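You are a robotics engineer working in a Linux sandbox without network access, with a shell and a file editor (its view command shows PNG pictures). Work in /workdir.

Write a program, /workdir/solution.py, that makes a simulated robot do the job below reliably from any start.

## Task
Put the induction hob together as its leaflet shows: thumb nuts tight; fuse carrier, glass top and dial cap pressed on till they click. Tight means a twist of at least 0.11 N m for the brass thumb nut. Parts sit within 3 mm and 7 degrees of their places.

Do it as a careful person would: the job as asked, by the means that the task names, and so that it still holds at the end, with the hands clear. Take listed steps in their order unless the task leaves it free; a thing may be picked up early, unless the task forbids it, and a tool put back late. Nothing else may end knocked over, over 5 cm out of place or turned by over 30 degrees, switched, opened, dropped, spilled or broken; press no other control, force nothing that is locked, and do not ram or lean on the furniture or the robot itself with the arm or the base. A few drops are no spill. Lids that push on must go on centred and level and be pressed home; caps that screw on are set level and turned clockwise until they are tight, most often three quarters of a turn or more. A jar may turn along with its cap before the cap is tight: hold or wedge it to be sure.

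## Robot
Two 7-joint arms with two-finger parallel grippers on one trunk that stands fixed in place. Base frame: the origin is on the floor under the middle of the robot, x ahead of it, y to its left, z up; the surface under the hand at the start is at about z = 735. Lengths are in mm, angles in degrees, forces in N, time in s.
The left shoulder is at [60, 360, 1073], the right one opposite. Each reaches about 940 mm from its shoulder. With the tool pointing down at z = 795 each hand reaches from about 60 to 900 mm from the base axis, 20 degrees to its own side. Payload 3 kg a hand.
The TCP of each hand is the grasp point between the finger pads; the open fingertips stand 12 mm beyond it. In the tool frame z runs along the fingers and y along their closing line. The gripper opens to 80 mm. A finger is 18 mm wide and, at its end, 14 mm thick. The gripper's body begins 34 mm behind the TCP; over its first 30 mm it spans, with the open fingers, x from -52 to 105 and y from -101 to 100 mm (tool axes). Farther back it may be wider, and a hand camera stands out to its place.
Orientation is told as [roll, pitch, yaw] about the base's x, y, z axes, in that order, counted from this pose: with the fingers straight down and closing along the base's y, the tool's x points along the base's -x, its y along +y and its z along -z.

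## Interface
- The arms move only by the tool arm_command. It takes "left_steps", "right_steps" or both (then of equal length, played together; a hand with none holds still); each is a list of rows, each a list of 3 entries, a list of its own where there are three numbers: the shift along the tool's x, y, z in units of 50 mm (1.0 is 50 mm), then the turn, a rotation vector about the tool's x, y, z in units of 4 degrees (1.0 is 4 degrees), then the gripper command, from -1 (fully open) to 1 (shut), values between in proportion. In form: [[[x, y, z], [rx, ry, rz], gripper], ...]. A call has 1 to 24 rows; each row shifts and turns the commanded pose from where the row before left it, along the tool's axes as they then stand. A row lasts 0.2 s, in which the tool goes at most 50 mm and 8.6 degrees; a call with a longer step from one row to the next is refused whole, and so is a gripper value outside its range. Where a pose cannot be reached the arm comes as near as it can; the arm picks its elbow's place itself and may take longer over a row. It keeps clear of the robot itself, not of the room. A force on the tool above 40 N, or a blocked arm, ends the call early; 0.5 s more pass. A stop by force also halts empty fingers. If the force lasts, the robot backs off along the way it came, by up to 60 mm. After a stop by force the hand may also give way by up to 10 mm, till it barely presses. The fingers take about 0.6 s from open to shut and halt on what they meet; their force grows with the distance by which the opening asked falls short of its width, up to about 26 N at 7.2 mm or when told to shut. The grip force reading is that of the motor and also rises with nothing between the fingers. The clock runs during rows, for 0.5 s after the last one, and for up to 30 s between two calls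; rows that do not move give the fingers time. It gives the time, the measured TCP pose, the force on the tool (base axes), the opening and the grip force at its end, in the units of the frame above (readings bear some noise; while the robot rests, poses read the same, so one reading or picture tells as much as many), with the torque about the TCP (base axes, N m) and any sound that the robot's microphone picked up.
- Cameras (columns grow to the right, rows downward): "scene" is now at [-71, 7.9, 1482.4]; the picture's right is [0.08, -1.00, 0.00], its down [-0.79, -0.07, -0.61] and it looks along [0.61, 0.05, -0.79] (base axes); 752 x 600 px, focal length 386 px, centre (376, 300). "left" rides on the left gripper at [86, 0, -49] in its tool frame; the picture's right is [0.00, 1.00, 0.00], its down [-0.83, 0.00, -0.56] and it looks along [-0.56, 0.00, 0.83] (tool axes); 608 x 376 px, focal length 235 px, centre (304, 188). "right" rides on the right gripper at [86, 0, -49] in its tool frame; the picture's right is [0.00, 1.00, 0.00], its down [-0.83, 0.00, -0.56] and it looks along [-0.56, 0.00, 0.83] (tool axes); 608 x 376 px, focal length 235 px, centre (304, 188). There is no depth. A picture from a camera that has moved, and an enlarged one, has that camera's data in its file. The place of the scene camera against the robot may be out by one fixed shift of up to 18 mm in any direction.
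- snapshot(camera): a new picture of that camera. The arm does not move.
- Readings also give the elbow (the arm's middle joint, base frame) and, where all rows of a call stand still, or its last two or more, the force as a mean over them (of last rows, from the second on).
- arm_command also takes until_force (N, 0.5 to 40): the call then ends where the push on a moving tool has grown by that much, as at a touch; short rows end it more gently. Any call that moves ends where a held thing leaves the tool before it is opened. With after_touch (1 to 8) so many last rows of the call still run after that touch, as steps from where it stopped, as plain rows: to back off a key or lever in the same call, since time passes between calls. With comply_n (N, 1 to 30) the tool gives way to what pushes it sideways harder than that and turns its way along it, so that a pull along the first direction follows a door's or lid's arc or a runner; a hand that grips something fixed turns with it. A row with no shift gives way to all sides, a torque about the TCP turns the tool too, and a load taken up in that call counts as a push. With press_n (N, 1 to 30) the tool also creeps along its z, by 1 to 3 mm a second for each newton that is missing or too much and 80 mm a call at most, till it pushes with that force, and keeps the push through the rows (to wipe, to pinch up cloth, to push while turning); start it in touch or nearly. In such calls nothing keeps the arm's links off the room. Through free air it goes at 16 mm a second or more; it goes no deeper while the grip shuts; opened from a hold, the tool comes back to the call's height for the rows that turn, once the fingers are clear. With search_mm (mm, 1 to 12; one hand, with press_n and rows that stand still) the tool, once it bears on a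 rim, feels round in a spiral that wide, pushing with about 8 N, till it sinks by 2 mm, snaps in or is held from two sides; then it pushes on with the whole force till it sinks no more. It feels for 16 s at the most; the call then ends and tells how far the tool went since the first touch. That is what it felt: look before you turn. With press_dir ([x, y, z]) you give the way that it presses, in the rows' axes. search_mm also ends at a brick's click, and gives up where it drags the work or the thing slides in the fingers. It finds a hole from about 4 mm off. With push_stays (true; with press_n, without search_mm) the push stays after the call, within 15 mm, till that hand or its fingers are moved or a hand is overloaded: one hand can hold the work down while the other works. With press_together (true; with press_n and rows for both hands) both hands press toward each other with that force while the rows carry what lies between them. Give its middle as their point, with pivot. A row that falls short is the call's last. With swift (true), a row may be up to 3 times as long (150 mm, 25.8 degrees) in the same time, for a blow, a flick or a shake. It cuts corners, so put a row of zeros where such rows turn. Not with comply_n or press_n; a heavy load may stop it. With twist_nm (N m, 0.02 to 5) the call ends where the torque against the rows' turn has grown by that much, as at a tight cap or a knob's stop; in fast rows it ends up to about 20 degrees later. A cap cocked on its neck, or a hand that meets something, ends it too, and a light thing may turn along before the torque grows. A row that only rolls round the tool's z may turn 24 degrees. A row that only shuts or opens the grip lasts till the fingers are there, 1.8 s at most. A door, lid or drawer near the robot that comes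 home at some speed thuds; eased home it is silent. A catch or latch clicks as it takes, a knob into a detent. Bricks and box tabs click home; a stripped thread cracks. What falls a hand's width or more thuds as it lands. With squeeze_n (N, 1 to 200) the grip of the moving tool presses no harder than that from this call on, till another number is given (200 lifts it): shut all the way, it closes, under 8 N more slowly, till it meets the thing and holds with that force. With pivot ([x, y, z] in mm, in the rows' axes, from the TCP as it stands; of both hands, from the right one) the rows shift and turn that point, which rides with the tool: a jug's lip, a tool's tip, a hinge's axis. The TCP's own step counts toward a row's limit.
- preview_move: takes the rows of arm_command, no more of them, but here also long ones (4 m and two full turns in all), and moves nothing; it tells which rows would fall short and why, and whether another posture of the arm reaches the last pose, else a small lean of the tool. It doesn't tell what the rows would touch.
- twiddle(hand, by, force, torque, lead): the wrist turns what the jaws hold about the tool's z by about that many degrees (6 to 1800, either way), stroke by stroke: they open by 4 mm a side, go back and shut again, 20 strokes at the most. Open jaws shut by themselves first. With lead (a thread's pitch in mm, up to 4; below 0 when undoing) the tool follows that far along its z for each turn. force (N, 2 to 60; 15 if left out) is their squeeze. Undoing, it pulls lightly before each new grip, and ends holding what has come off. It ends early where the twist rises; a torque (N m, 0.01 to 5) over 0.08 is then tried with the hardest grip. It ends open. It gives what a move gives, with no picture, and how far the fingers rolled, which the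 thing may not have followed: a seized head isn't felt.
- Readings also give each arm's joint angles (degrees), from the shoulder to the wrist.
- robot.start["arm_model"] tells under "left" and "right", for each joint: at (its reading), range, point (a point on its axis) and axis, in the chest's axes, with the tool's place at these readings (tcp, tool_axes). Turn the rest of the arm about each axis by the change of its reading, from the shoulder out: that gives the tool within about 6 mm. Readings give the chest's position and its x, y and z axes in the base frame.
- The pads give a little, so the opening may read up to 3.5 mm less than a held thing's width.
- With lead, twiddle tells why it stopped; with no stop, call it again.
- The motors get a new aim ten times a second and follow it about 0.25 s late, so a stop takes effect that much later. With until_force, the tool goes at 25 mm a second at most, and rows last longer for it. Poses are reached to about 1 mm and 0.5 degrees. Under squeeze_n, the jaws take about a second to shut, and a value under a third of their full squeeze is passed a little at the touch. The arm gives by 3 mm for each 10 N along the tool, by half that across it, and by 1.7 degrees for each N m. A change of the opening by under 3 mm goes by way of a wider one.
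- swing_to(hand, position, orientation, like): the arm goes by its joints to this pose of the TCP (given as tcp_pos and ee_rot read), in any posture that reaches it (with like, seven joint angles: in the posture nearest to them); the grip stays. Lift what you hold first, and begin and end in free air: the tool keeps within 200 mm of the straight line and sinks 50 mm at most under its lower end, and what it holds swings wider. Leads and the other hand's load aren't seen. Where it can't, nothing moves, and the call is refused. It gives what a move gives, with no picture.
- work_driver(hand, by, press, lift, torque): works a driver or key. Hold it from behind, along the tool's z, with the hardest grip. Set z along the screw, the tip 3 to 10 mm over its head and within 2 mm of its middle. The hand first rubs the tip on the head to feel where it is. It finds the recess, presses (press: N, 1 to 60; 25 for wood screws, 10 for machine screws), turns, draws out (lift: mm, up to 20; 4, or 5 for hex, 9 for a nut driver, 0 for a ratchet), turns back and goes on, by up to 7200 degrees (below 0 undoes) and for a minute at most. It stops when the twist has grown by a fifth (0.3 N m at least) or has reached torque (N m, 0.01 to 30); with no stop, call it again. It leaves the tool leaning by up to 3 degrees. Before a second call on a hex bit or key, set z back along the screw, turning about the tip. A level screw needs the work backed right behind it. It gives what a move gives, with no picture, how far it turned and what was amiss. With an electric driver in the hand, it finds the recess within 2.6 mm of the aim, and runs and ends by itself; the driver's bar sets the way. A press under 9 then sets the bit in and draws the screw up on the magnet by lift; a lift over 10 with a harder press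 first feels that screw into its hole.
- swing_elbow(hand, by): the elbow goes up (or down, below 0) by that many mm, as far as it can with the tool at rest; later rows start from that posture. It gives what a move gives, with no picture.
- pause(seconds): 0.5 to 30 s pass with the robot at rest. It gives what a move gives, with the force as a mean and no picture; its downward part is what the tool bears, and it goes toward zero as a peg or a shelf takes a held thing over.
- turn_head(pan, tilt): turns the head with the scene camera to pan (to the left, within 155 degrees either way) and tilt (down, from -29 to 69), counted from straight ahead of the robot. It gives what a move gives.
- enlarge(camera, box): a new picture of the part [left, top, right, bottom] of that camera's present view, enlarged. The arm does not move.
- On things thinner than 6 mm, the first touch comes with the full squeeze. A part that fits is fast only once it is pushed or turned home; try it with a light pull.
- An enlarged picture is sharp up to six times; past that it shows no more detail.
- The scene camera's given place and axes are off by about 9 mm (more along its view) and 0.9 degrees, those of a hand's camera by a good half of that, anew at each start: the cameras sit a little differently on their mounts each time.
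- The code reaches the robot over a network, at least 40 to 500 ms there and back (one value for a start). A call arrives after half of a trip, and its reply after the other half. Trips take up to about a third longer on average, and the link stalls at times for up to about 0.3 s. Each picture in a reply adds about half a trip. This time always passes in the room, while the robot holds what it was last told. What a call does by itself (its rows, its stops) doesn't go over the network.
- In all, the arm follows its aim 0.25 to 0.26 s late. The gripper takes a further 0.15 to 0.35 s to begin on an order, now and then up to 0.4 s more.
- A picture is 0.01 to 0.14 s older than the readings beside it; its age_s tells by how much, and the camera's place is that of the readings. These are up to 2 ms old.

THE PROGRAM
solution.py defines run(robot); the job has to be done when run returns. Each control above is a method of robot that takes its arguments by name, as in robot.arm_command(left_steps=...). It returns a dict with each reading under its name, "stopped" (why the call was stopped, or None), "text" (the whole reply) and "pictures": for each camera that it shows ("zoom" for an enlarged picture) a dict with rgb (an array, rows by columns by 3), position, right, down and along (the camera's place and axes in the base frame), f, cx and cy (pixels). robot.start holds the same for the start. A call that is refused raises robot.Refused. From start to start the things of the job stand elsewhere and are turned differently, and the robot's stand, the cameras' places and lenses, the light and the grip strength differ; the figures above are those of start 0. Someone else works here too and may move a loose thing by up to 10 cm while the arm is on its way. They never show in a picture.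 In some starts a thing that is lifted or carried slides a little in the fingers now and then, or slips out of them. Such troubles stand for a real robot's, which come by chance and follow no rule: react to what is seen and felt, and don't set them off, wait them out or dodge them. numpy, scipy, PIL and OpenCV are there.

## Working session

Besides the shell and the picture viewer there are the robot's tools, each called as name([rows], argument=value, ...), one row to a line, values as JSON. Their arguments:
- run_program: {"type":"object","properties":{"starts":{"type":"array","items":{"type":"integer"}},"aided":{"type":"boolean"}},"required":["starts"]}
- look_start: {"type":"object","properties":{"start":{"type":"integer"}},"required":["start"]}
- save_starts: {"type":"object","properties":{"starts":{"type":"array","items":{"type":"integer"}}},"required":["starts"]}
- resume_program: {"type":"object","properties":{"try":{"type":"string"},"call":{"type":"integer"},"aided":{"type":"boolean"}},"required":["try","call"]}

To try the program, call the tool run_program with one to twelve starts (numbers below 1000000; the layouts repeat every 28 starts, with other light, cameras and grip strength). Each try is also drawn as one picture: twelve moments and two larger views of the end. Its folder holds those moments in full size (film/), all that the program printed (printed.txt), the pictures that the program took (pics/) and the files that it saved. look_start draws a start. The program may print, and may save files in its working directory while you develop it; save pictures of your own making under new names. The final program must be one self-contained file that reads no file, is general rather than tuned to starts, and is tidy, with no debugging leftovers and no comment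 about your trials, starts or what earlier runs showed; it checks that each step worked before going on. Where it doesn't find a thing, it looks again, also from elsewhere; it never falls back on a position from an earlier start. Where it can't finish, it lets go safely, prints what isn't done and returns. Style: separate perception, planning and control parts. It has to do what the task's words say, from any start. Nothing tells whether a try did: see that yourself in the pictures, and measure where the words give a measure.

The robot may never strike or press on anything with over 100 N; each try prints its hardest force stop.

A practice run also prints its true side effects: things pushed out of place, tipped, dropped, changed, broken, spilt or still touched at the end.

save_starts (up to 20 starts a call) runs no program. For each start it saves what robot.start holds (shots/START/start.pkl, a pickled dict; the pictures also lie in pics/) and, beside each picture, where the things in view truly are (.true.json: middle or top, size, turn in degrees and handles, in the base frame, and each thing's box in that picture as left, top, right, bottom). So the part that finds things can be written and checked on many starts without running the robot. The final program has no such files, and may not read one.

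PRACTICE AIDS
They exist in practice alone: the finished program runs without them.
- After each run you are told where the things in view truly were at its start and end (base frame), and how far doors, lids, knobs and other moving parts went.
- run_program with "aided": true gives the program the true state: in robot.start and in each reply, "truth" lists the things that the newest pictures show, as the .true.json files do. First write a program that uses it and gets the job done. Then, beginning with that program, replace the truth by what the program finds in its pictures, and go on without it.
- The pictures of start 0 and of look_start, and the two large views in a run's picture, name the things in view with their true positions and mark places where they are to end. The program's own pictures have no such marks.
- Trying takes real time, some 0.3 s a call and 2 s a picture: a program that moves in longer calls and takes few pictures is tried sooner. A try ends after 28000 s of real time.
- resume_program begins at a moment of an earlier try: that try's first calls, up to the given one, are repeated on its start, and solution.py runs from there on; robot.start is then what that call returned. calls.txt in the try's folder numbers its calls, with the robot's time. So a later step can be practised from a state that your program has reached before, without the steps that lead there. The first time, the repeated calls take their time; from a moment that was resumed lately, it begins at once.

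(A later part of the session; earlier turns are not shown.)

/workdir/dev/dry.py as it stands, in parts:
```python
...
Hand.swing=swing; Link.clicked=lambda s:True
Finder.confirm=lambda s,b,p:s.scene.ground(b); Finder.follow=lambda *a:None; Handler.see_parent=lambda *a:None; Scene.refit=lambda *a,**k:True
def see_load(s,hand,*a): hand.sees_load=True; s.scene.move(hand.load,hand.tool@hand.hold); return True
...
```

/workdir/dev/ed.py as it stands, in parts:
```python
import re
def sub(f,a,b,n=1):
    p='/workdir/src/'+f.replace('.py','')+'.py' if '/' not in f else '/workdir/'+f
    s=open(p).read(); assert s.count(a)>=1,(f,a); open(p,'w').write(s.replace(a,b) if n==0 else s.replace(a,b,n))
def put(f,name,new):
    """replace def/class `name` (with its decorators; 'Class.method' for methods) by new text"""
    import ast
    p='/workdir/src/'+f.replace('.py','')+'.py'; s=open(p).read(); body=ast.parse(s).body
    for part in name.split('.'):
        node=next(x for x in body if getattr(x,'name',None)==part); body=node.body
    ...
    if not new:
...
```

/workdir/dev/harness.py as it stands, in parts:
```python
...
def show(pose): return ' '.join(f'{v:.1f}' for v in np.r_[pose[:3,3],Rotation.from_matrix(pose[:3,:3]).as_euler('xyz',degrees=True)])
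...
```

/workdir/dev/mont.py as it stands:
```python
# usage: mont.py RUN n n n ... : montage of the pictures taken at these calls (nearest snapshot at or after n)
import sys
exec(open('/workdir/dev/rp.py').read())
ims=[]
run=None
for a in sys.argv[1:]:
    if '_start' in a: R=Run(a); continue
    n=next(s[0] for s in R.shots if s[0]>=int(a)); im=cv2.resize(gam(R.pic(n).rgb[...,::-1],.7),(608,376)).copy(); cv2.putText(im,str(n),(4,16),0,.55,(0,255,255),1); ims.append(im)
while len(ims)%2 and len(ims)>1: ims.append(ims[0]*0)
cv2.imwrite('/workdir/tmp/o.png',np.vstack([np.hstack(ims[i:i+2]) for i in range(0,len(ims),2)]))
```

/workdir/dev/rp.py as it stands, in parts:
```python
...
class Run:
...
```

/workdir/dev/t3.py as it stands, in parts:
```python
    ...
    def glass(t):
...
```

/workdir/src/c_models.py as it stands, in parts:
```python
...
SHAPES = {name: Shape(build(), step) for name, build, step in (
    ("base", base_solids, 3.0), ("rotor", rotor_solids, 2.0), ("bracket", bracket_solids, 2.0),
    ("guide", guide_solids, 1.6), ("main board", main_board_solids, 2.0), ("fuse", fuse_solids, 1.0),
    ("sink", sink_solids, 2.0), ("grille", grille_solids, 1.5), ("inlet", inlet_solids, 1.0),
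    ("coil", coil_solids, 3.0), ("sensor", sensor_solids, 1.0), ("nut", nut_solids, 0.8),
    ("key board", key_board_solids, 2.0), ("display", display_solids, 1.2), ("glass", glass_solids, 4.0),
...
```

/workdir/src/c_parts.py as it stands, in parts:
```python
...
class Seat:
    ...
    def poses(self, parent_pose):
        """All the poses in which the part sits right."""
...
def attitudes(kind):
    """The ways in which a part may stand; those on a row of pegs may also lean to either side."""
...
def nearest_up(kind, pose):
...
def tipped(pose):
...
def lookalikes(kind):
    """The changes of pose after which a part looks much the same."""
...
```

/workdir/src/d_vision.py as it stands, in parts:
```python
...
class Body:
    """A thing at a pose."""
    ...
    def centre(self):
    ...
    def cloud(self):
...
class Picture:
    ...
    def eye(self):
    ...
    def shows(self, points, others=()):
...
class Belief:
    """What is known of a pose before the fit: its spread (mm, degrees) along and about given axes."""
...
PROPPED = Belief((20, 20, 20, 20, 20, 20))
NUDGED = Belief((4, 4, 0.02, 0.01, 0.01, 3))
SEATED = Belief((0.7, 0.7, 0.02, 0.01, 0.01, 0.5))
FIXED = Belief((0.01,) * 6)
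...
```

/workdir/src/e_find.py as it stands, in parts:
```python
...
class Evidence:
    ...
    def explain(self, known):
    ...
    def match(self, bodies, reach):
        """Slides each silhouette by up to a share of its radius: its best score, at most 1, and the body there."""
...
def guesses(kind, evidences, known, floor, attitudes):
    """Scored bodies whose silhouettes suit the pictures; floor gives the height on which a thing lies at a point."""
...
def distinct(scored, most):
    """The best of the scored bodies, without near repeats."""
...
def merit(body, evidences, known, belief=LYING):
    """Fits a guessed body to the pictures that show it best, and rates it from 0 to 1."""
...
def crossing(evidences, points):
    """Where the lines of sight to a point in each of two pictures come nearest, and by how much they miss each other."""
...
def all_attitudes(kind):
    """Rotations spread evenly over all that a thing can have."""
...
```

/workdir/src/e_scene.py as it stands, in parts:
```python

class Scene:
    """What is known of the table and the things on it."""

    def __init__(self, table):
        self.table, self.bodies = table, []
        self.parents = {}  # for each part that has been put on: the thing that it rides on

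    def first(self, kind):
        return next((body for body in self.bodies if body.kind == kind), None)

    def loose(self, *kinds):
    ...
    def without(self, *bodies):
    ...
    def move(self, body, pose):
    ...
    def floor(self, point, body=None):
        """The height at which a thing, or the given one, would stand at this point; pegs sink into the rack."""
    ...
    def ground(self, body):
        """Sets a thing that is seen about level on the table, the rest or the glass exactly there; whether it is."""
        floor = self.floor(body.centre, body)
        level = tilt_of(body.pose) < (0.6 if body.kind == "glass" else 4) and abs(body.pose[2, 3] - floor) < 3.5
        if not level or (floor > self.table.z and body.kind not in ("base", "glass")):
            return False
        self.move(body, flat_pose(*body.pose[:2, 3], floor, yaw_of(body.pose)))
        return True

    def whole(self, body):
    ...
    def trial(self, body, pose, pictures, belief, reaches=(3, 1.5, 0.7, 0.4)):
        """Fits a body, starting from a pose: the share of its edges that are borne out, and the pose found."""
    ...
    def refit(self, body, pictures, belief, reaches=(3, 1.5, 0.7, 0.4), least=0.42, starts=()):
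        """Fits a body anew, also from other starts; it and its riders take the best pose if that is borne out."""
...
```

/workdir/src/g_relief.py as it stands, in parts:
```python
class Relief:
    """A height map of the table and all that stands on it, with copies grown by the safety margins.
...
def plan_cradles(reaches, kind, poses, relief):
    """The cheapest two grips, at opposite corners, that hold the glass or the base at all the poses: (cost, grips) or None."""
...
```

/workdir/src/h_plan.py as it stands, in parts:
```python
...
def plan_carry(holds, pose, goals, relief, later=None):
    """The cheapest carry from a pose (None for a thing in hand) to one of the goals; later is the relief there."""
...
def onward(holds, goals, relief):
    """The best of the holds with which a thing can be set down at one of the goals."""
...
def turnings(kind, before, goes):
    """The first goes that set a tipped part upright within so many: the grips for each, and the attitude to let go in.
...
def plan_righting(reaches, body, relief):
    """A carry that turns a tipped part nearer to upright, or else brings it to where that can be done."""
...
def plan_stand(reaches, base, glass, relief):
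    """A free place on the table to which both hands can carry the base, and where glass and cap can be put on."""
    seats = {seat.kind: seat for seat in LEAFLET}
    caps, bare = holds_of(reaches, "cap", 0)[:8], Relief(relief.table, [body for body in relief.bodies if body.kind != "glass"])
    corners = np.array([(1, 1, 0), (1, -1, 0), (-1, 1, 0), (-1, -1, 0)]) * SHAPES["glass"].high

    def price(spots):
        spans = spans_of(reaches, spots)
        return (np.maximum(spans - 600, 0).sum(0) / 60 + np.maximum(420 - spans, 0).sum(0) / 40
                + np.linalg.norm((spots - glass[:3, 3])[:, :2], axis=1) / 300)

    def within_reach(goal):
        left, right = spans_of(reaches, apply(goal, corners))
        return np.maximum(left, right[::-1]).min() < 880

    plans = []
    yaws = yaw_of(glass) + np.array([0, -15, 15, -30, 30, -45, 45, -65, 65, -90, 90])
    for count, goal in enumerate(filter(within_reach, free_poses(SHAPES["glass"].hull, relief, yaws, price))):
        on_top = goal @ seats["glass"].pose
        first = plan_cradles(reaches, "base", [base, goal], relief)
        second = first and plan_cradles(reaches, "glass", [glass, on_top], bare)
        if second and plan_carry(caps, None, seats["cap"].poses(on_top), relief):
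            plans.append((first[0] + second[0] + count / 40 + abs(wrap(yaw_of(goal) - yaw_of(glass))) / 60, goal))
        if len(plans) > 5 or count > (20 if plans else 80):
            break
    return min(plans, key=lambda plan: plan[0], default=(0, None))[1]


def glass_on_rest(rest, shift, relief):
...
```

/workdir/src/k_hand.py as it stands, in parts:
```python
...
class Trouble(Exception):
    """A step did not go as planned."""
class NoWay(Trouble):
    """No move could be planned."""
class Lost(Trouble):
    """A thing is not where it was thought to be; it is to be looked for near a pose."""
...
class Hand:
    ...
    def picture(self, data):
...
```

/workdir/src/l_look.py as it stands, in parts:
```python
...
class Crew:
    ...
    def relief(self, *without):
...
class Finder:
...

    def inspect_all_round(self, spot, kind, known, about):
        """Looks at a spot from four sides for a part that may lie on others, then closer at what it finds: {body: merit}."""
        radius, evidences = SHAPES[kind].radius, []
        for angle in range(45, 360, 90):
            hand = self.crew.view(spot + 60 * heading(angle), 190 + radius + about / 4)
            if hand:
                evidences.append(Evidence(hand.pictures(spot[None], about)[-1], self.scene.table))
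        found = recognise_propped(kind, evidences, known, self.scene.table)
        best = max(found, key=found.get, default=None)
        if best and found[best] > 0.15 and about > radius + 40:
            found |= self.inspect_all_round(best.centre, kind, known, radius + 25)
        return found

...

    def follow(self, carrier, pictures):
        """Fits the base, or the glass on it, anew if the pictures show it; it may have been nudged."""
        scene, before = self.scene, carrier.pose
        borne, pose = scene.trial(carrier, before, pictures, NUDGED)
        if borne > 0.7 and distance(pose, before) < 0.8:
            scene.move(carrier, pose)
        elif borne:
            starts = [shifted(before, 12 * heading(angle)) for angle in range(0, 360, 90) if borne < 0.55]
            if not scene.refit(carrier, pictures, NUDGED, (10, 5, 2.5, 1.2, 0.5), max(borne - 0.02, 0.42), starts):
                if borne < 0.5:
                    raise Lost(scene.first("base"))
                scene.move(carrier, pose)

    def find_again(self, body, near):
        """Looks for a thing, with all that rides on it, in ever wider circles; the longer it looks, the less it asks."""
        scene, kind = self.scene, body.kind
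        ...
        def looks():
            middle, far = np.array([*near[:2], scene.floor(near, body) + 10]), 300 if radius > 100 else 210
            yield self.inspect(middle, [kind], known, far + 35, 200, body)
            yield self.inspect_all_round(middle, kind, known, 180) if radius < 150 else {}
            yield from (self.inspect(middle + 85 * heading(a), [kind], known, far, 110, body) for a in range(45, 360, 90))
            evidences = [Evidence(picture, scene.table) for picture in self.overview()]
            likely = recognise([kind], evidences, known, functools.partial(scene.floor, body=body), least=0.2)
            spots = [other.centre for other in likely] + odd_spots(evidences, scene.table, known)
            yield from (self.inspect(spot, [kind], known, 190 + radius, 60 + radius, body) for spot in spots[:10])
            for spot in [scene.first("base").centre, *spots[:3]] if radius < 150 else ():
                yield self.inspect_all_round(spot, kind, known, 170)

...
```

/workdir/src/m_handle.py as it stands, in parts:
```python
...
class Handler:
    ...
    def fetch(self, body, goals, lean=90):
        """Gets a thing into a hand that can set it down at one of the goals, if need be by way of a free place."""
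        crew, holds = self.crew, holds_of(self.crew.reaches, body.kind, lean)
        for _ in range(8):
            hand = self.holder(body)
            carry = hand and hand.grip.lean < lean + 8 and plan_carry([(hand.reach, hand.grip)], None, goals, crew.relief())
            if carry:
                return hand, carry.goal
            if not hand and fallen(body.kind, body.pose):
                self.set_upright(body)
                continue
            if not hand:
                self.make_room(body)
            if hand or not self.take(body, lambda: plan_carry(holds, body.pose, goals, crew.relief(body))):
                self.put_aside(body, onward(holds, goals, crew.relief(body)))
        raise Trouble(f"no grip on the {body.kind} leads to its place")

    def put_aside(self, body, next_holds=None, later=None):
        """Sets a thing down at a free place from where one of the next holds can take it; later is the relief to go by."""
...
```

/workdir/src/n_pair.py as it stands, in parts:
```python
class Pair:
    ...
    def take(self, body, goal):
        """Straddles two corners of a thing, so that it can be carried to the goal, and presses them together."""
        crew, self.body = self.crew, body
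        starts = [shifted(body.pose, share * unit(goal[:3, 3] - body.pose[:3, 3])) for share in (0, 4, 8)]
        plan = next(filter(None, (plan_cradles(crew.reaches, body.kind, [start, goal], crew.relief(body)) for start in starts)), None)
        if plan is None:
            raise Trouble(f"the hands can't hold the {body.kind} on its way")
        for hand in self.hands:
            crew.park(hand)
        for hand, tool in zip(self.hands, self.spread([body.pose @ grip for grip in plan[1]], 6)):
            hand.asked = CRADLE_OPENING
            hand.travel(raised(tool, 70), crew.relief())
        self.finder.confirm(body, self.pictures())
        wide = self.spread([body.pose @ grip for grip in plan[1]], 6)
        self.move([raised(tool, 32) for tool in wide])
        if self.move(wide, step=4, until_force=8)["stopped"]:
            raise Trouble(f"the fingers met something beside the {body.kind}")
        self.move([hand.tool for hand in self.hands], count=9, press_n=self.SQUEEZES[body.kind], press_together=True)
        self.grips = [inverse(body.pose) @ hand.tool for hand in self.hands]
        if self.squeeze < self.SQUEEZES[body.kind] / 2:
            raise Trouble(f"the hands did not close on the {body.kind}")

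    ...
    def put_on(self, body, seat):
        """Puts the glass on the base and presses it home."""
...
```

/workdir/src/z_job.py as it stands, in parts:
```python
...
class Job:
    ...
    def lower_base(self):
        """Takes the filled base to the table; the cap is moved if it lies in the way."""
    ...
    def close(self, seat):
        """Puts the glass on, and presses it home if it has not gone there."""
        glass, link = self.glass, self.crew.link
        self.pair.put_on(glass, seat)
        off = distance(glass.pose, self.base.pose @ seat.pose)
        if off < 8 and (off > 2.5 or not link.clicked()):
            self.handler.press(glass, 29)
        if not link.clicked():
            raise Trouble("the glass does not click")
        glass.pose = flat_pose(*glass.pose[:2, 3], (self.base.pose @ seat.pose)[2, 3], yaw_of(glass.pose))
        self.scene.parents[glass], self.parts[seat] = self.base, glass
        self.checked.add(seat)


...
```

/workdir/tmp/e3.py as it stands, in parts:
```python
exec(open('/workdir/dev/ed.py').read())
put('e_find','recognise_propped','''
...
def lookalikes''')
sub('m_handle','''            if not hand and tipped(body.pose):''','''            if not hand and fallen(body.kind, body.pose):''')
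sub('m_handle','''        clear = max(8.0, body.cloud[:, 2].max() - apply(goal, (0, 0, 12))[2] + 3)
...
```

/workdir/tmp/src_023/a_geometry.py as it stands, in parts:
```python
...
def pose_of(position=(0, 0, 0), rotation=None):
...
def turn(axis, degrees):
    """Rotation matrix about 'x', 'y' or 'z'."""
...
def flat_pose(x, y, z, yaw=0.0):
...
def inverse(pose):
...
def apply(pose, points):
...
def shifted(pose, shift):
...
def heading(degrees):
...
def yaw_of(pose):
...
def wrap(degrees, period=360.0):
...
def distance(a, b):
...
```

```bash
cd /workdir && python3 - <<'E'
exec(open('/workdir/dev/ed.py').read())
sub('h_plan','''        on_top = goal @ seats["glass"].pose
        first = plan_cradles(reaches, "base", [base, goal], relief)
        second = first and plan_cradles(reaches, "glass", [glass, on_top], bare)
        if second and plan_carry(caps, None, seats["cap"].poses(on_top), relief):
            plans.append((first[0] + second[0] + count / 40 + abs(wrap(yaw_of(goal) - yaw_of(glass))) / 60, goal))
        if len(plans) > 5 or count > (20 if plans else 80):
            break
''','''        on_top = goal @ seats["glass"].pose
        first = plan_cradles(reaches, "base", [base, goal], relief)
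        second = first and plan_cradles(reaches, "glass", [glass, on_top], bare)
        if second and plan_carry(caps, None, seats["cap"].poses(on_top), relief):
            astray = plan_cradles(reaches, "glass", [glass, *(on_top @ flat_pose(off, off, 0, off) for off in (4, -4))], bare)
            cost = first[0] + (astray[0] if astray else second[0] + 8)
            plans.append((cost + count / 40 + abs(wrap(yaw_of(goal) - yaw_of(glass))) / 60, goal))
        if len(plans) > 5 or count > (20 if any(cost < 9 for cost, _ in plans) else 80):
            break
''')
sub('h_plan','''    """A free place on the table to which both hands can carry the base, and where glass and cap can be put on."""''',
'''    """A free place to which both hands can carry the base, and where glass and cap go on even if it lands a little astray."""''')
sub('n_pair','''raise Trouble(f"the hands can't hold the {body.kind} on its way")''','''raise NoWay(f"the hands can't hold the {body.kind} on its way")''')
sub('z_job','''        self.pair.put_on(glass, seat)
        off =''','''        try:
            self.pair.put_on(glass, seat)
        except NoWay:
            self.lower_base()
            raise
        off =''')
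# overhanging base
sub('e_scene','''        self.move(body, flat_pose(*body.pose[:2, 3], floor, yaw_of(body.pose)))
        return True
''','''        pose = flat_pose(*body.pose[:2, 3], floor, yaw_of(body.pose))
        self.move(body, base_on_glass(pose, self.first("glass").pose) if body.kind == "base" and floor > self.table.z else pose)
        return True
''')
sub('e_scene','''

class Scene:''','''

def base_on_glass(base, glass):
    """How the base comes to rest: where two of its feet are past the glass's end, it sinks till its bottom bears."""
    feet, tall = 125.0, 3.0
    middle = apply(inverse(base), glass[:3, 3])[0]
    span, hinge = feet + SHAPES["glass"].high[0] - abs(middle), pose_of((np.sign(middle) * feet, 0, 0))
    tilt = np.degrees(tall / span) * (span < 2 * feet - 8)
    return base @ hinge @ pose_of(rotation=turn("y", -np.sign(middle) * tilt)) @ inverse(hinge)


class Scene:''')
sub('d_vision','''SEATED = Belief(''','''ROCKED = Belief((2, 2, 2, 1, 1, 1))
SEATED = Belief(''')
put('l_look','Finder.follow','''
    def follow(self, carrier, pictures):
        """Fits the base, or the glass on it, anew if the pictures show it; it may have been nudged."""
        scene, before = self.scene, carrier.pose
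        borne, pose = scene.trial(carrier, before, pictures, NUDGED)
        if borne > 0.7 and distance(pose, before) < 0.8:
            scene.move(carrier, pose)
        elif borne:
            starts = [shifted(before, 12 * heading(angle)) for angle in range(0, 360, 90) if borne < 0.6]
            if not (scene.refit(carrier, pictures, NUDGED, (10, 5, 2.5, 1.2, 0.5), max(borne - 0.02, 0.58), starts)
                    or scene.refit(carrier, pictures, ROCKED, (4, 2, 1, 0.5), max(borne + 0.1, 0.62))):
                if borne < 0.52:
                    raise Lost(scene.first("base"))
                scene.move(carrier, pose)
''')
E
head -20 src/e_scene.py; cat dev/dry.py | head -120; cat dry.sh; cat dev/prop.py
```

```text
def base_on_glass(base, glass):
    """How the base comes to rest: where two of its feet are past the glass's end, it sinks till its bottom bears."""
    feet, tall = 125.0, 3.0
    middle = apply(inverse(base), glass[:3, 3])[0]
    span, hinge = feet + SHAPES["glass"].high[0] - abs(middle), pose_of((np.sign(middle) * feet, 0, 0))
    tilt = np.degrees(tall / span) * (span < 2 * feet - 8)
    return base @ hinge @ pose_of(rotation=turn("y", -np.sign(middle) * tilt)) @ inverse(hinge)


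class Scene:
    """What is known of the table and the things on it."""

    def __init__(self, table):
        self.table, self.bodies = table, []
        self.parents = {}  # for each part that has been put on: the thing that it rides on

    def first(self, kind):
        return next((body for body in self.bodies if body.kind == kind), None)
"""kinematic dry run of the job: python3 dev/dry.py RUN_startS[:seed] ...  (seed shuffles the small parts)"""
exec(open('/workdir/dev/core.py').read())
import traceback
V=os.environ.get('V'); OUT=[]
def note(*a):
    OUT.append(' '.join(map(str,a)))
    if V: print('  ',*a)
class Robot:
    class Refused(Exception): pass
def play(self,rows,**k):
    for s,r,_ in rows: self._tool=squared(self._tool@pose_of(np.multiply(s,50),from_rotvec(np.radians(np.multiply(r,4)))))
    return dict(stopped=None,text='')
def reading(self,name):
    p=self.reach.solve(self._tool); self._j=p.joints if p else getattr(self,'_j',np.zeros(7)); return self._j
Hand.play=play; Hand.reading=reading; Hand.tool=property(lambda s:s._tool); Hand.wound=False
Hand.opening=property(lambda s:s.grip.handle.width if s.load else s.asked); Hand.spans=lambda s,w:True; Hand.pictures=lambda s,*a:[]; Hand.snapshot=lambda s:None
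def swing(self,goal,*a): self._tool=goal; note('swing')
Hand.swing=swing; Link.clicked=lambda s:True
Finder.confirm=lambda s,b,p:s.scene.ground(b); Finder.follow=lambda *a:None; Handler.see_parent=lambda *a:None; Scene.refit=lambda *a,**k:True
def see_load(s,hand,*a): hand.sees_load=True; s.scene.move(hand.load,hand.tool@hand.hold); return True
Handler.see_load=see_load; Handler.error=lambda *a:(0,0)
def lower(s,hand,seat,goal): hand._tool=raised(goal,hand.grip.handle.short)@inverse(hand.hold); return True
Handler.lower=lower
def tighten(s,body,seat,hand): s.let_go(hand,45); return hand
Handler.tighten=tighten
def pmove(s,goals,*a,**k):
    if k.get('press_together'): goals=s.spread(goals,-6)
    for h,g in zip(s.hands,goals): h._tool=g
    return dict(stopped=None,text='')
Pair.move=pmove; Pair.squeeze=property(lambda s:s.SQUEEZES[s.body.kind]); Pair.lower=lambda s,goal,*a:s.carry(raised(goal,0)@pose_of(np.r_[RNG.uniform(-2,2,2),0]*(s.body.kind=='glass' and goal[2,3]<770)))
def confirm(s,b,p):
    if b.kind=='glass' and getattr(b,'_at',None) is not b.pose and tilt_of(b.pose)<.3: s.scene.move(b,b.pose@pose_of(np.r_[RNG.uniform(-1.2,1.2,2),0]))
    s.scene.ground(b); b._at=b.pose
Finder.confirm=confirm
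def inspect(s,spot,kinds,known,*a,**k):
    if s.crew.view(spot,210) is None: note('NOVIEW'); return []
    g=s.scene.first('glass'); out=[b for b in HID if np.linalg.norm((b.centre-spot)[:2])<75 and abs(apply(inverse(g.pose),b.centre)[0])>160]
    for b in out: HID.remove(b)
    return out
Finder.inspect=inspect; Finder.overview=lambda s:[]; Finder.search=lambda s,p:None
def wrapf(cls,name,f):
    o=getattr(cls,name)
    def g(*a,**k): f(*a); return o(*a,**k)
    setattr(cls,name,g)
wrapf(Handler,'grasp',lambda s,h,b,g,o:note(f'{b.kind[:4]}{h.side[0].upper()}{g.lean or ""}'+(f'@{h.reach.span(b.centre):.0f}' if h.reach.span(b.centre)>800 else '')))
wrapf(Handler,'set_down',lambda s,h,g:note('>'))
wrapf(Pair,'take',lambda s,b,g:note('PAIR'+b.kind[0]))
_i=Trouble.__init__
def ti(s,*a): _i(s,*a); note('[!'+a[0].replace('there is no free place for the','noplace')+' @'+' '.join(f.name for f in traceback.extract_stack()[-4:-1] if f.name not in('g','__init__','put_aside'))+']')
Trouble.__init__=ti
def setup(run,seed=None):
    global HID,RNG
    RNG=np.random.default_rng(seed or 0); d=json.load(open(f'/workdir/runs/{run}/s_survey.json')); robot=Robot()
    robot.start=json.load(open('/workdir/runs/024_start28/s_survey.json'))['start'] if 'start' not in d else d['start']
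    crew=Crew.__new__(Crew); crew.link=Link(robot); crew.hands=[Hand(crew.link,s) for s in('left','right')]; crew.reaches=[h.reach for h in crew.hands]; crew._relief=None,None; crew.surveyed=True
    crew.scene=sc=Scene(Table(*map(np.array,d['table']))); dz=735-sc.table.z; sc.table.pose[2,3]=735; sc.bodies=[Body(k,np.array(p)) for k,p,_ in d['bodies'] if k in SHAPES]
    for b in sc.bodies:
        if b.kind!='column': b.pose=raised(b.pose,dz)
    sc.first('glass').pose[2,3]=763; sc.first('base').pose[2,3]=735; rest=sc.first('rest'); rest.pose[2,3]=735
    if not sc.first('column'): sc.bodies+=[Body('column',pose_of(r.shoulder-360*UP)) for r in crew.reaches]
    T=[t for f in sorted(glob.glob(f'/workdir/runs/{run}/s_clear.json')) for t in json.load(open(f))['truth']]; HID=[]; slots=[(140,90),(-140,-85),(140,-90),(-135,80)]
    for kind in sc.missing():
        c=[t for t in T if NAMES.get(t['name'])==kind and abs(t['foot_top_z'][0]-735)<1.5 and np.all(np.abs(apply(inverse(rest.pose),t['centre'])[:2])<(165,125)) and all(np.linalg.norm(b.centre-t['centre'])>15 for b in HID+sc.loose())]
        spot,yaw=(np.r_[c[0]['centre'][:2],735],c[0]['yaw']) if c else (apply(rest.pose,(*slots[len(HID)],0)),30)
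        HID.append(Body(kind,resting(kind,np.eye(3),spot,yaw)))
    if seed:
        for group in (('guide','grille','rotor','bracket'),('fuse','inlet','nut','cap','sensor','display','sink'),('coil','main board','key board')):
            B=[b for b in sc.loose(*group) if b.pose[2,3]<736]; spots=[b.centre*(1,1,0)+735*UP for b in B]
            for _ in range(300):
                new=[Body(b.kind,resting(b.kind,np.eye(3),spots[k]+np.r_[RNG.uniform(-12,12,2),0],RNG.uniform(0,360))) for b,k in zip(B,RNG.permutation(len(B)))]
                if all(Relief(sc.table,sc.without(*B)+[o for o in new if o is not n]).room(n.cloud[::3]+UP*3)>=6 and sc.table.inset(n.cloud).min()>5 and min(r.span(n.centre) for r in crew.reaches)<880 for n in new):
                    for b,n in zip(B,new): b.pose=n.pose
                    break
    for h in crew.hands: h._tool=h.reach.from_polar((550,-12*h.reach.sign,1335,0,0,33*h.reach.sign))
    return crew,Job(crew)
if __name__=='__main__':
  for arg in sys.argv[1:]:
    run,_,seed=arg.partition(':'); OUT.clear(); t=time.time(); crew,job=setup(run,int(seed or 0)); job.TRIES=2
    try:
        job.run(); ok='OK'
        if plan_press(crew.reaches,job.glass,crew.relief()) is None: note('NOPRESS')
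    except Trouble: ok='FAIL'
    except Exception: ok='CRASH'; note(traceback.format_exc()[-600:])
    print(arg[4:].replace('start',''),ok,f'{time.time()-t:.0f}s',OUT.count('>'),' '.join(o for o in OUT if V or len(o)>7 or o[:4]=='PAIR' or ok=='' ) if os.environ.get('Q') else ' '.join(OUT).replace(' >','>'),flush=True)
#!/bin/sh
export MALLOC_TRIM_THRESHOLD_=500000000 MALLOC_MMAP_THRESHOLD_=500000000 OMP_NUM_THREADS=1
cd /workdir; echo "$@" | xargs -P2 -n1 python3 dev/dry.py | cut -c1-${W:-400}
exec(open('/workdir/dev/rp.py').read())
import sys,time
def test(run,state,kind,pairs):
    R=Run(run,state); sc=R.scene; body=[b for b in sc.bodies if b.kind==kind and b not in sc.parents][0]; known=sc.without(body); ims=[]
    T=[t for t in json.load(open(f'/workdir/runs/{run}/{state}'))['truth']]
    for ns in pairs:
        pics=[R.pic(n) for n in ns]; t0=time.time()
        ev=[Evidence(p,sc.table,known) for p in pics]
        f=recognise_propped(kind,ev,known,sc.table)
        b=max(f,key=f.get,default=None)
        print(run,ns,'base',round(np.linalg.norm(pics[0].eye-pics[1].eye)),[round(v,2) for v in f.values()],b and (b.centre.round(1),round(tilt_of(b.pose)),round(yaw_of(b.pose))),round(time.time()-t0,1),'s')
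        ims.append(np.hstack([cv2.resize(draw(p,[b] if b else [],known),(608,376)) for p in pics]))
    return ims
if __name__=='__main__' and len(sys.argv)>1:
    run,state,kind=sys.argv[1:4]; ims=test(run,state,kind,[tuple(map(int,a.split(','))) for a in sys.argv[4:]])
    cv2.imwrite('/workdir/tmp/o.png',np.vstack(ims[:2]))
```

```bash
cd /workdir && sed -n 176,205p runs/028_start58/log.txt | cut -c1-200; python3 dev/prop.py 028_start58 s_02brac.json "main board" 330,332,334,337 340,343,346,349
```

```text
[319 523s]   fit base 0.69 d -8.4 -0.2 -0.0 0.0 -0.0 2.0
[319 523s]   FIT-FAIL main board 0.48/0.46/0.41 d -1.3 -1.8 -1.5 -0.2 -6.5 0.9
[322 529s]   FIT-FAIL main board 0.50/0.48/0.38 d -0.5 -1.5 -1.6 -0.1 -6.4 1.0
[326 538s]   FIT-FAIL main board 0.49/0.48/0.38 d 0.0 -1.6 -1.3 -0.3 -6.4 1.0
[326 538s] TROUBLE the main board is not where it was @ run:2896 mount:3008 error:2683
[326 538s] find_again main board [ 554. -391.  817.]
[328 541s]   recognise main board 1 views: main board 0.52 @534,-390
[350 570s] find_again -> 534.6 -389.1 808.5 179.1 -6.4 177.7 vs truth [ -2.7   0.1 -21. ] yaw -0.3 tilt 7
[350 570s] set_upright main board 534.6 -389.1 808.5 179.1 -6.4 177.7
[350 570s] TROUBLE the main board has fallen over and can't be set upright @ mount:3002 seat:2564 fetch:2413 set_upright:2470
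[350 570s] set_upright main board 534.6 -389.1 808.5 179.1 -6.4 177.7
[350 570s] TROUBLE the main board has fallen over and can't be set upright @ mount:3002 seat:2564 fetch:2413 set_upright:2470
[350 570s] GIVE UP g main board
[355 591s]   fit fuse 0.98 d -1.2 0.1 -0.3 -0.0 0.0 -0.1
[355 591s]   fit fuse 0.98 d 0.3 0.0 -0.0 -0.0 -0.0 -0.0
[355 591s] grasp fuse right lean 19 skew 0 handle 12 open 24 vs truth [-0.2 -1.1  0.6] yaw -0.4 tilt 0
[358 595s]   . arm_c ('until_force', 6) r z 758.3 F [0.6, 0.3, 0.0] w 23.7 
[359 596s]   . arm_c ('until_force', 6) r z 758.6 F [0.2, 0.3, 1.0] w 23.7 
[363 599s]   held fuse 0.94 d 0.5 -0.0 1.8 -0.1 0.4 0.1 w 11.2
[363 599s] set_down fuse 749.9 -346.7 735.0 0.0 0.0 0.0
[367 606s]   held fuse 0.93 d 0.1 0.1 -0.2 0.0 0.3 0.0 w 11.2
[371 612s]   . arm_c ('until_force', 3) r z 760.4 F [0.4, -0.5, -0.2] w 11.2 TOUCH
[376 616s]   fit fuse 0.99 d 0.8 -1.4 -0.4 -0.0 -0.0 0.2
[376 616s]   fit fuse 0.98 d 0.5 0.0 -0.0 -0.0 -0.0 -0.0
[379 620s]   fit fuse 0.97 d -0.0 -0.0 -0.2 -0.0 -0.0 -0.2
[379 620s]   fit fuse 0.97 d 0.1 0.0 -0.0 -0.0 -0.0 0.0
[379 620s] grasp fuse right lean 0 skew 0 handle 12 open 24 vs truth [-0.1  0.2  0.6] yaw -0.1 tilt 0
[382 625s]   . arm_c ('until_force', 6) r z 755.8 F [-1.0, 0.1, -0.2] w 24.2 
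[386 628s]   held fuse 0.98 d -1.0 -0.1 0.5 0.1 -0.1 -0.2 w 11.4
[386 628s] set_down fuse 749.9 -346.7 735.0 0.0 0.0 0.0
028_start58 (330, 332, 334, 337) base 86 [np.float64(0.56)] (array([ 503.4, -388.4,  789.2]), 128, -2) 7.0 s
028_start58 (340, 343, 346, 349) base 87 [np.float64(0.65)] (array([ 486.3, -386.2,  746.1]), 124, 77) 7.1 s
```

View /workdir/tmp/o.png

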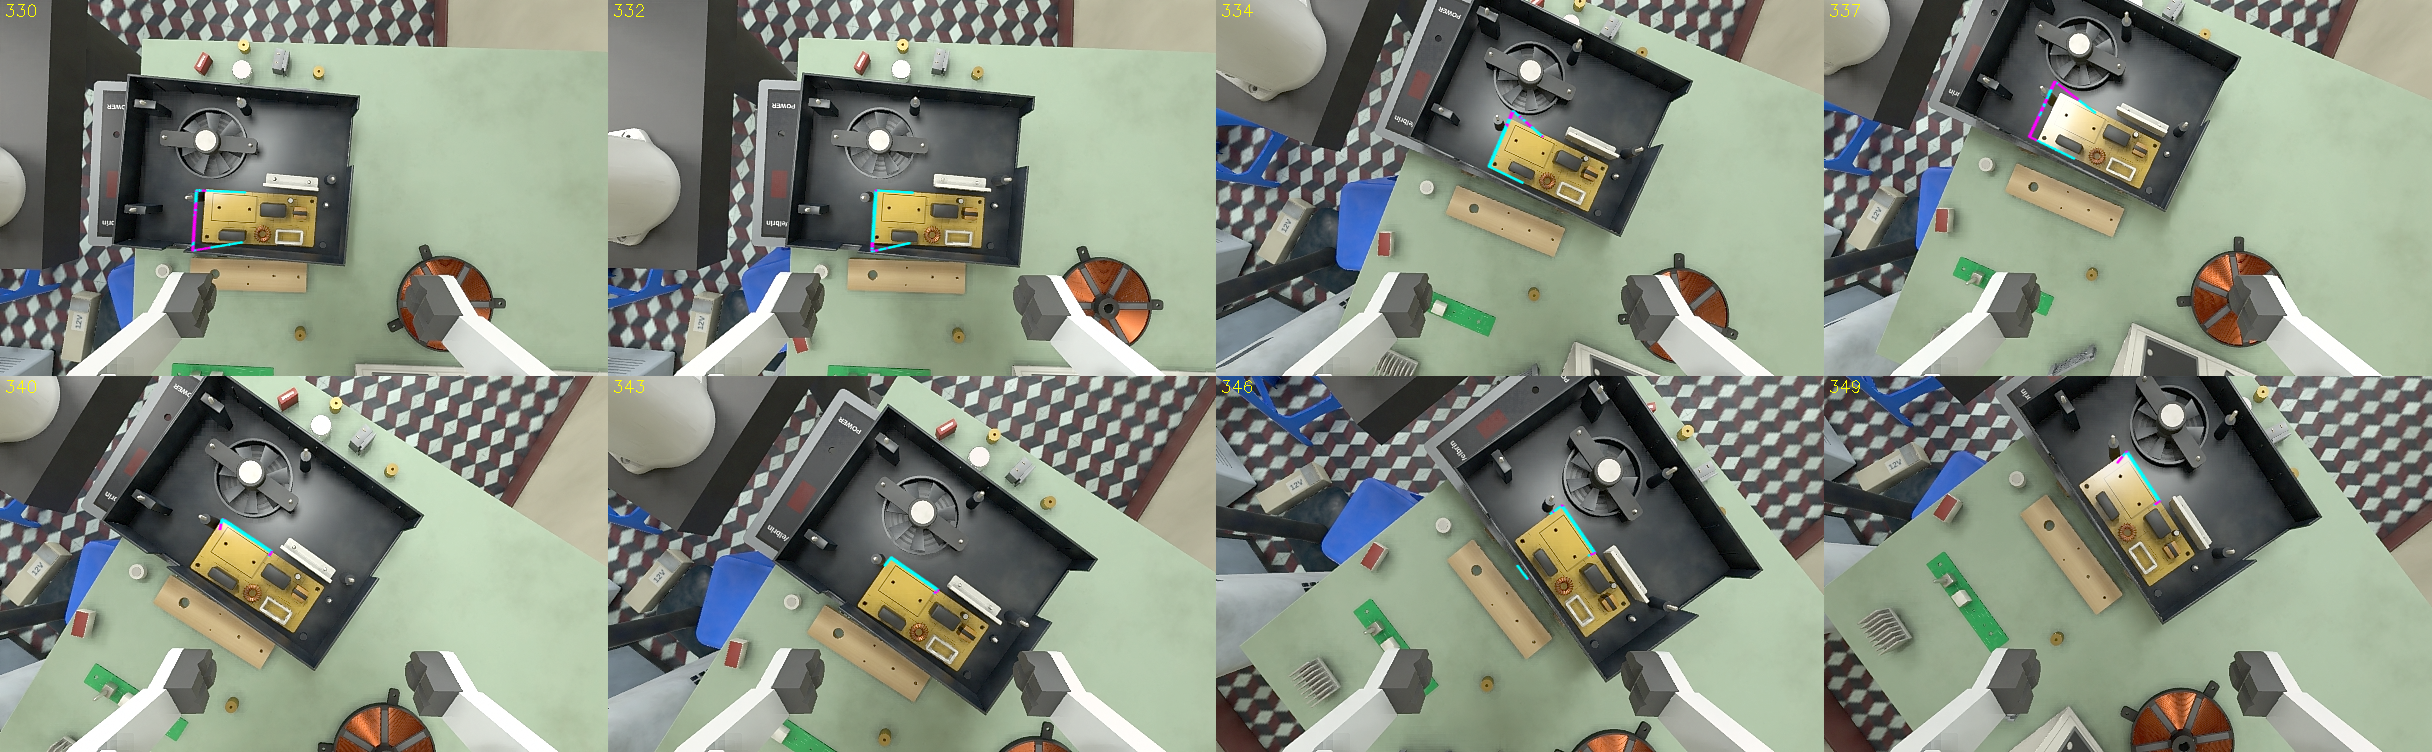

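```bash
cd /workdir && python3 - <<'E'
exec(open('/workdir/dev/ed.py').read())
put('e_find','recognise_propped','''
def recognise_propped(kind, evidences, known, floor):
    """Finds a part that has fallen on others, at any height and in any attitude, in several pictures: {body: merit}."""
    shape, table, places = SHAPES[kind], floor(None), []
    for evidence in evidences:
        evidence.explain(known)
    bodies = distinct(guesses(kind, evidences, known, floor, attitudes(kind)), 4)
    spots = {evidence: evidence.spots(shape, table + 60) for evidence in evidences}
    for pair in itertools.combinations(evidences, 2):
        for (a, one), (b, other) in itertools.product(*map(spots.get, pair)):
            middle, miss = crossing(pair, (one, other))
            if miss < 3 + 0.3 * shape.radius and -20 < middle[2] - table < 170:
                places.append((min(a, b), middle, pair))
    for _ in range(3):
        if places:
            _, middle, pair = max(places, key=lambda place: place[0])
            places = [place for place in places if np.linalg.norm(place[1] - middle) > shape.radius]
            turned = [Body(kind, pose_of(middle - rotation @ shape.centre, rotation)) for rotation in all_attitudes(kind)]
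            scored = [(a + b, Body(kind, shifted(one.pose, crossing(pair, (one.centre, other.centre))[0] - one.centre)))
                      for (a, one), (b, other) in zip(*(evidence.match(turned, 0.4) for evidence in pair))]
            bodies += distinct(scored, 12)

    def rating(body):
        value = merit(body, evidences, known, PROPPED) * (0.9 if tipped(body.pose) else 1)
        in_view = max(evidence.picture.shows(body.cloud, known).mean() for evidence in evidences)
        return value * min(1.0, in_view / 0.6) * (body.cloud[:, 2].min() > table - 6)

    best = max(bodies, key=rating, default=None)
    variants = [Body(kind, best.pose @ change) for change in [np.eye(4), *lookalikes(kind)]] if best else []
    return {body: rating(body) for body in variants}
''')
sub('l_look','recognise_propped(kind, evidences, known, self.scene.table)','recognise_propped(kind, evidences, known, functools.partial(self.scene.floor, body=body))')
sub('l_look','''    def inspect_all_round(self, spot, kind, known, about):''','''    def inspect_all_round(self, spot, body, kind, known, about):''')
sub('l_look','self.inspect_all_round(best.centre, kind,','self.inspect_all_round(best.centre, body, kind,')
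sub('l_look','self.inspect_all_round(middle, kind,','self.inspect_all_round(middle, body, kind,')
sub('l_look','self.inspect_all_round(spot, kind,','self.inspect_all_round(spot, body, kind,')
sub('dev/prop.py','known,sc.table)','known,functools.partial(sc.floor,body=body))')
E
python3 dev/prop.py 028_start58 s_02brac.json "main board" 330,332,334,337 340,343,346,349 &
python3 dev/prop.py 025_start48 s_07inle.json coil 478,481,484; python3 dev/prop.py 025_start50 s_07inle.json coil 719,722,725,729; wait; grep -n "inspect_all_round\|recognise_propped" dev/harness.py
```

```text
025_start48 (478, 481, 484) base 91 [np.float64(0.48), np.float64(0.43), np.float64(0.43), np.float64(0.43), np.float64(0.44), np.float64(0.43)] (array([552.5, 177.2, 841.5]), 7, -88) 11.0 s
028_start58 (330, 332, 334, 337) base 86 [np.float64(0.65)] (array([ 535.6, -388.9,  818.1]), 6, 178) 7.3 s
028_start58 (340, 343, 346, 349) base 87 [np.float64(0.57)] (array([ 535.9, -389. ,  818.6]), 7, 178) 8.8 s
025_start50 (719, 722, 725, 729) base 118 [np.float64(0.47), np.float64(0.0), np.float64(0.4), np.float64(0.0), np.float64(0.0), np.float64(0.0)] (array([631.2, 161.6, 793.2]), 56, 154) 10.8 s
```

```bash
cd /workdir && python3 - <<'E'
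exec(open('/workdir/dev/ed.py').read())
sub('m_handle','''                self.put_aside(body, onward(holds, goals, crew.relief(body)))
        raise Trouble(f"no grip''','''                next_holds = onward(holds, goals, crew.relief(body))
                if not next_holds:
                    break
                self.put_aside(body, next_holds)
        raise NoWay(f"no grip''')
exec(open('/workdir/dev/rp.py').read())
R=Run('028_start58','s_07inle.json'); sc=R.scene
g=sc.first('grille')
print([(b.kind,b.centre.round()) for b in sc.bodies if distance(b.pose,g.pose)<260 and b not in sc.parents])
print(show(g.pose), nearest_up('grille',g.pose))
rel=Relief(sc.table,sc.without(g))
print(plan_righting(R.reaches,g,rel))
up=nearest_up('grille',g.pose)
for goes in (1,2,3):
    o=turnings('grille',up,goes); print(goes,[(len(gr),a[2].round(2)) for gr,a in o])
for gone in [[b] for b in sc.bodies if distance(b.pose,g.pose)<300 and b is not g and b not in sc.parents]:
    print(gone[0].kind, bool(plan_righting(R.reaches,g,Relief(sc.table,sc.without(g,*gone)))))
print(bool(plan_righting(R.reaches,g,Relief(sc.table,[]))))
E
python3 dev/mont.py 028_start58 1466 1470
```

```text
[('base', array([ 507., -325.,  820.])), ('rest', array([ 502., -320.,  749.])), ('coil', array([ 832., -518.,  743.])), ('main board', array([ 533., -389.,  797.])), ('sink', array([ 748., -251.,  753.])), ('nut', array([ 611., -154.,  741.])), ('fuse', array([ 751., -347.,  745.])), ('grille', array([ 735., -316.,  741.]))]
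[ 731.8  -304.4   741.01  118.06   90.     45.03] (np.float64(-1.0), np.float64(0.0), np.float64(0.0))
None
1 []
2 [(1, array([-0.07,  1.  ,  0.  ])), (1, array([-0.07, -1.  ,  0.  ])), (1, array([-0.1 ,  0.99,  0.  ])), (1, array([-0.1 , -0.99,  0.  ]))]
3 [(1, array([-0.07,  1.  ,  0.  ])), (1, array([-0.07, -1.  ,  0.  ])), (1, array([-0.1 ,  0.99,  0.  ])), (1, array([-0.1 , -0.99,  0.  ]))]
glass False
base True
rest False
rack False
coil False
main board False
sink False
nut False
fuse True
cap False
True
```

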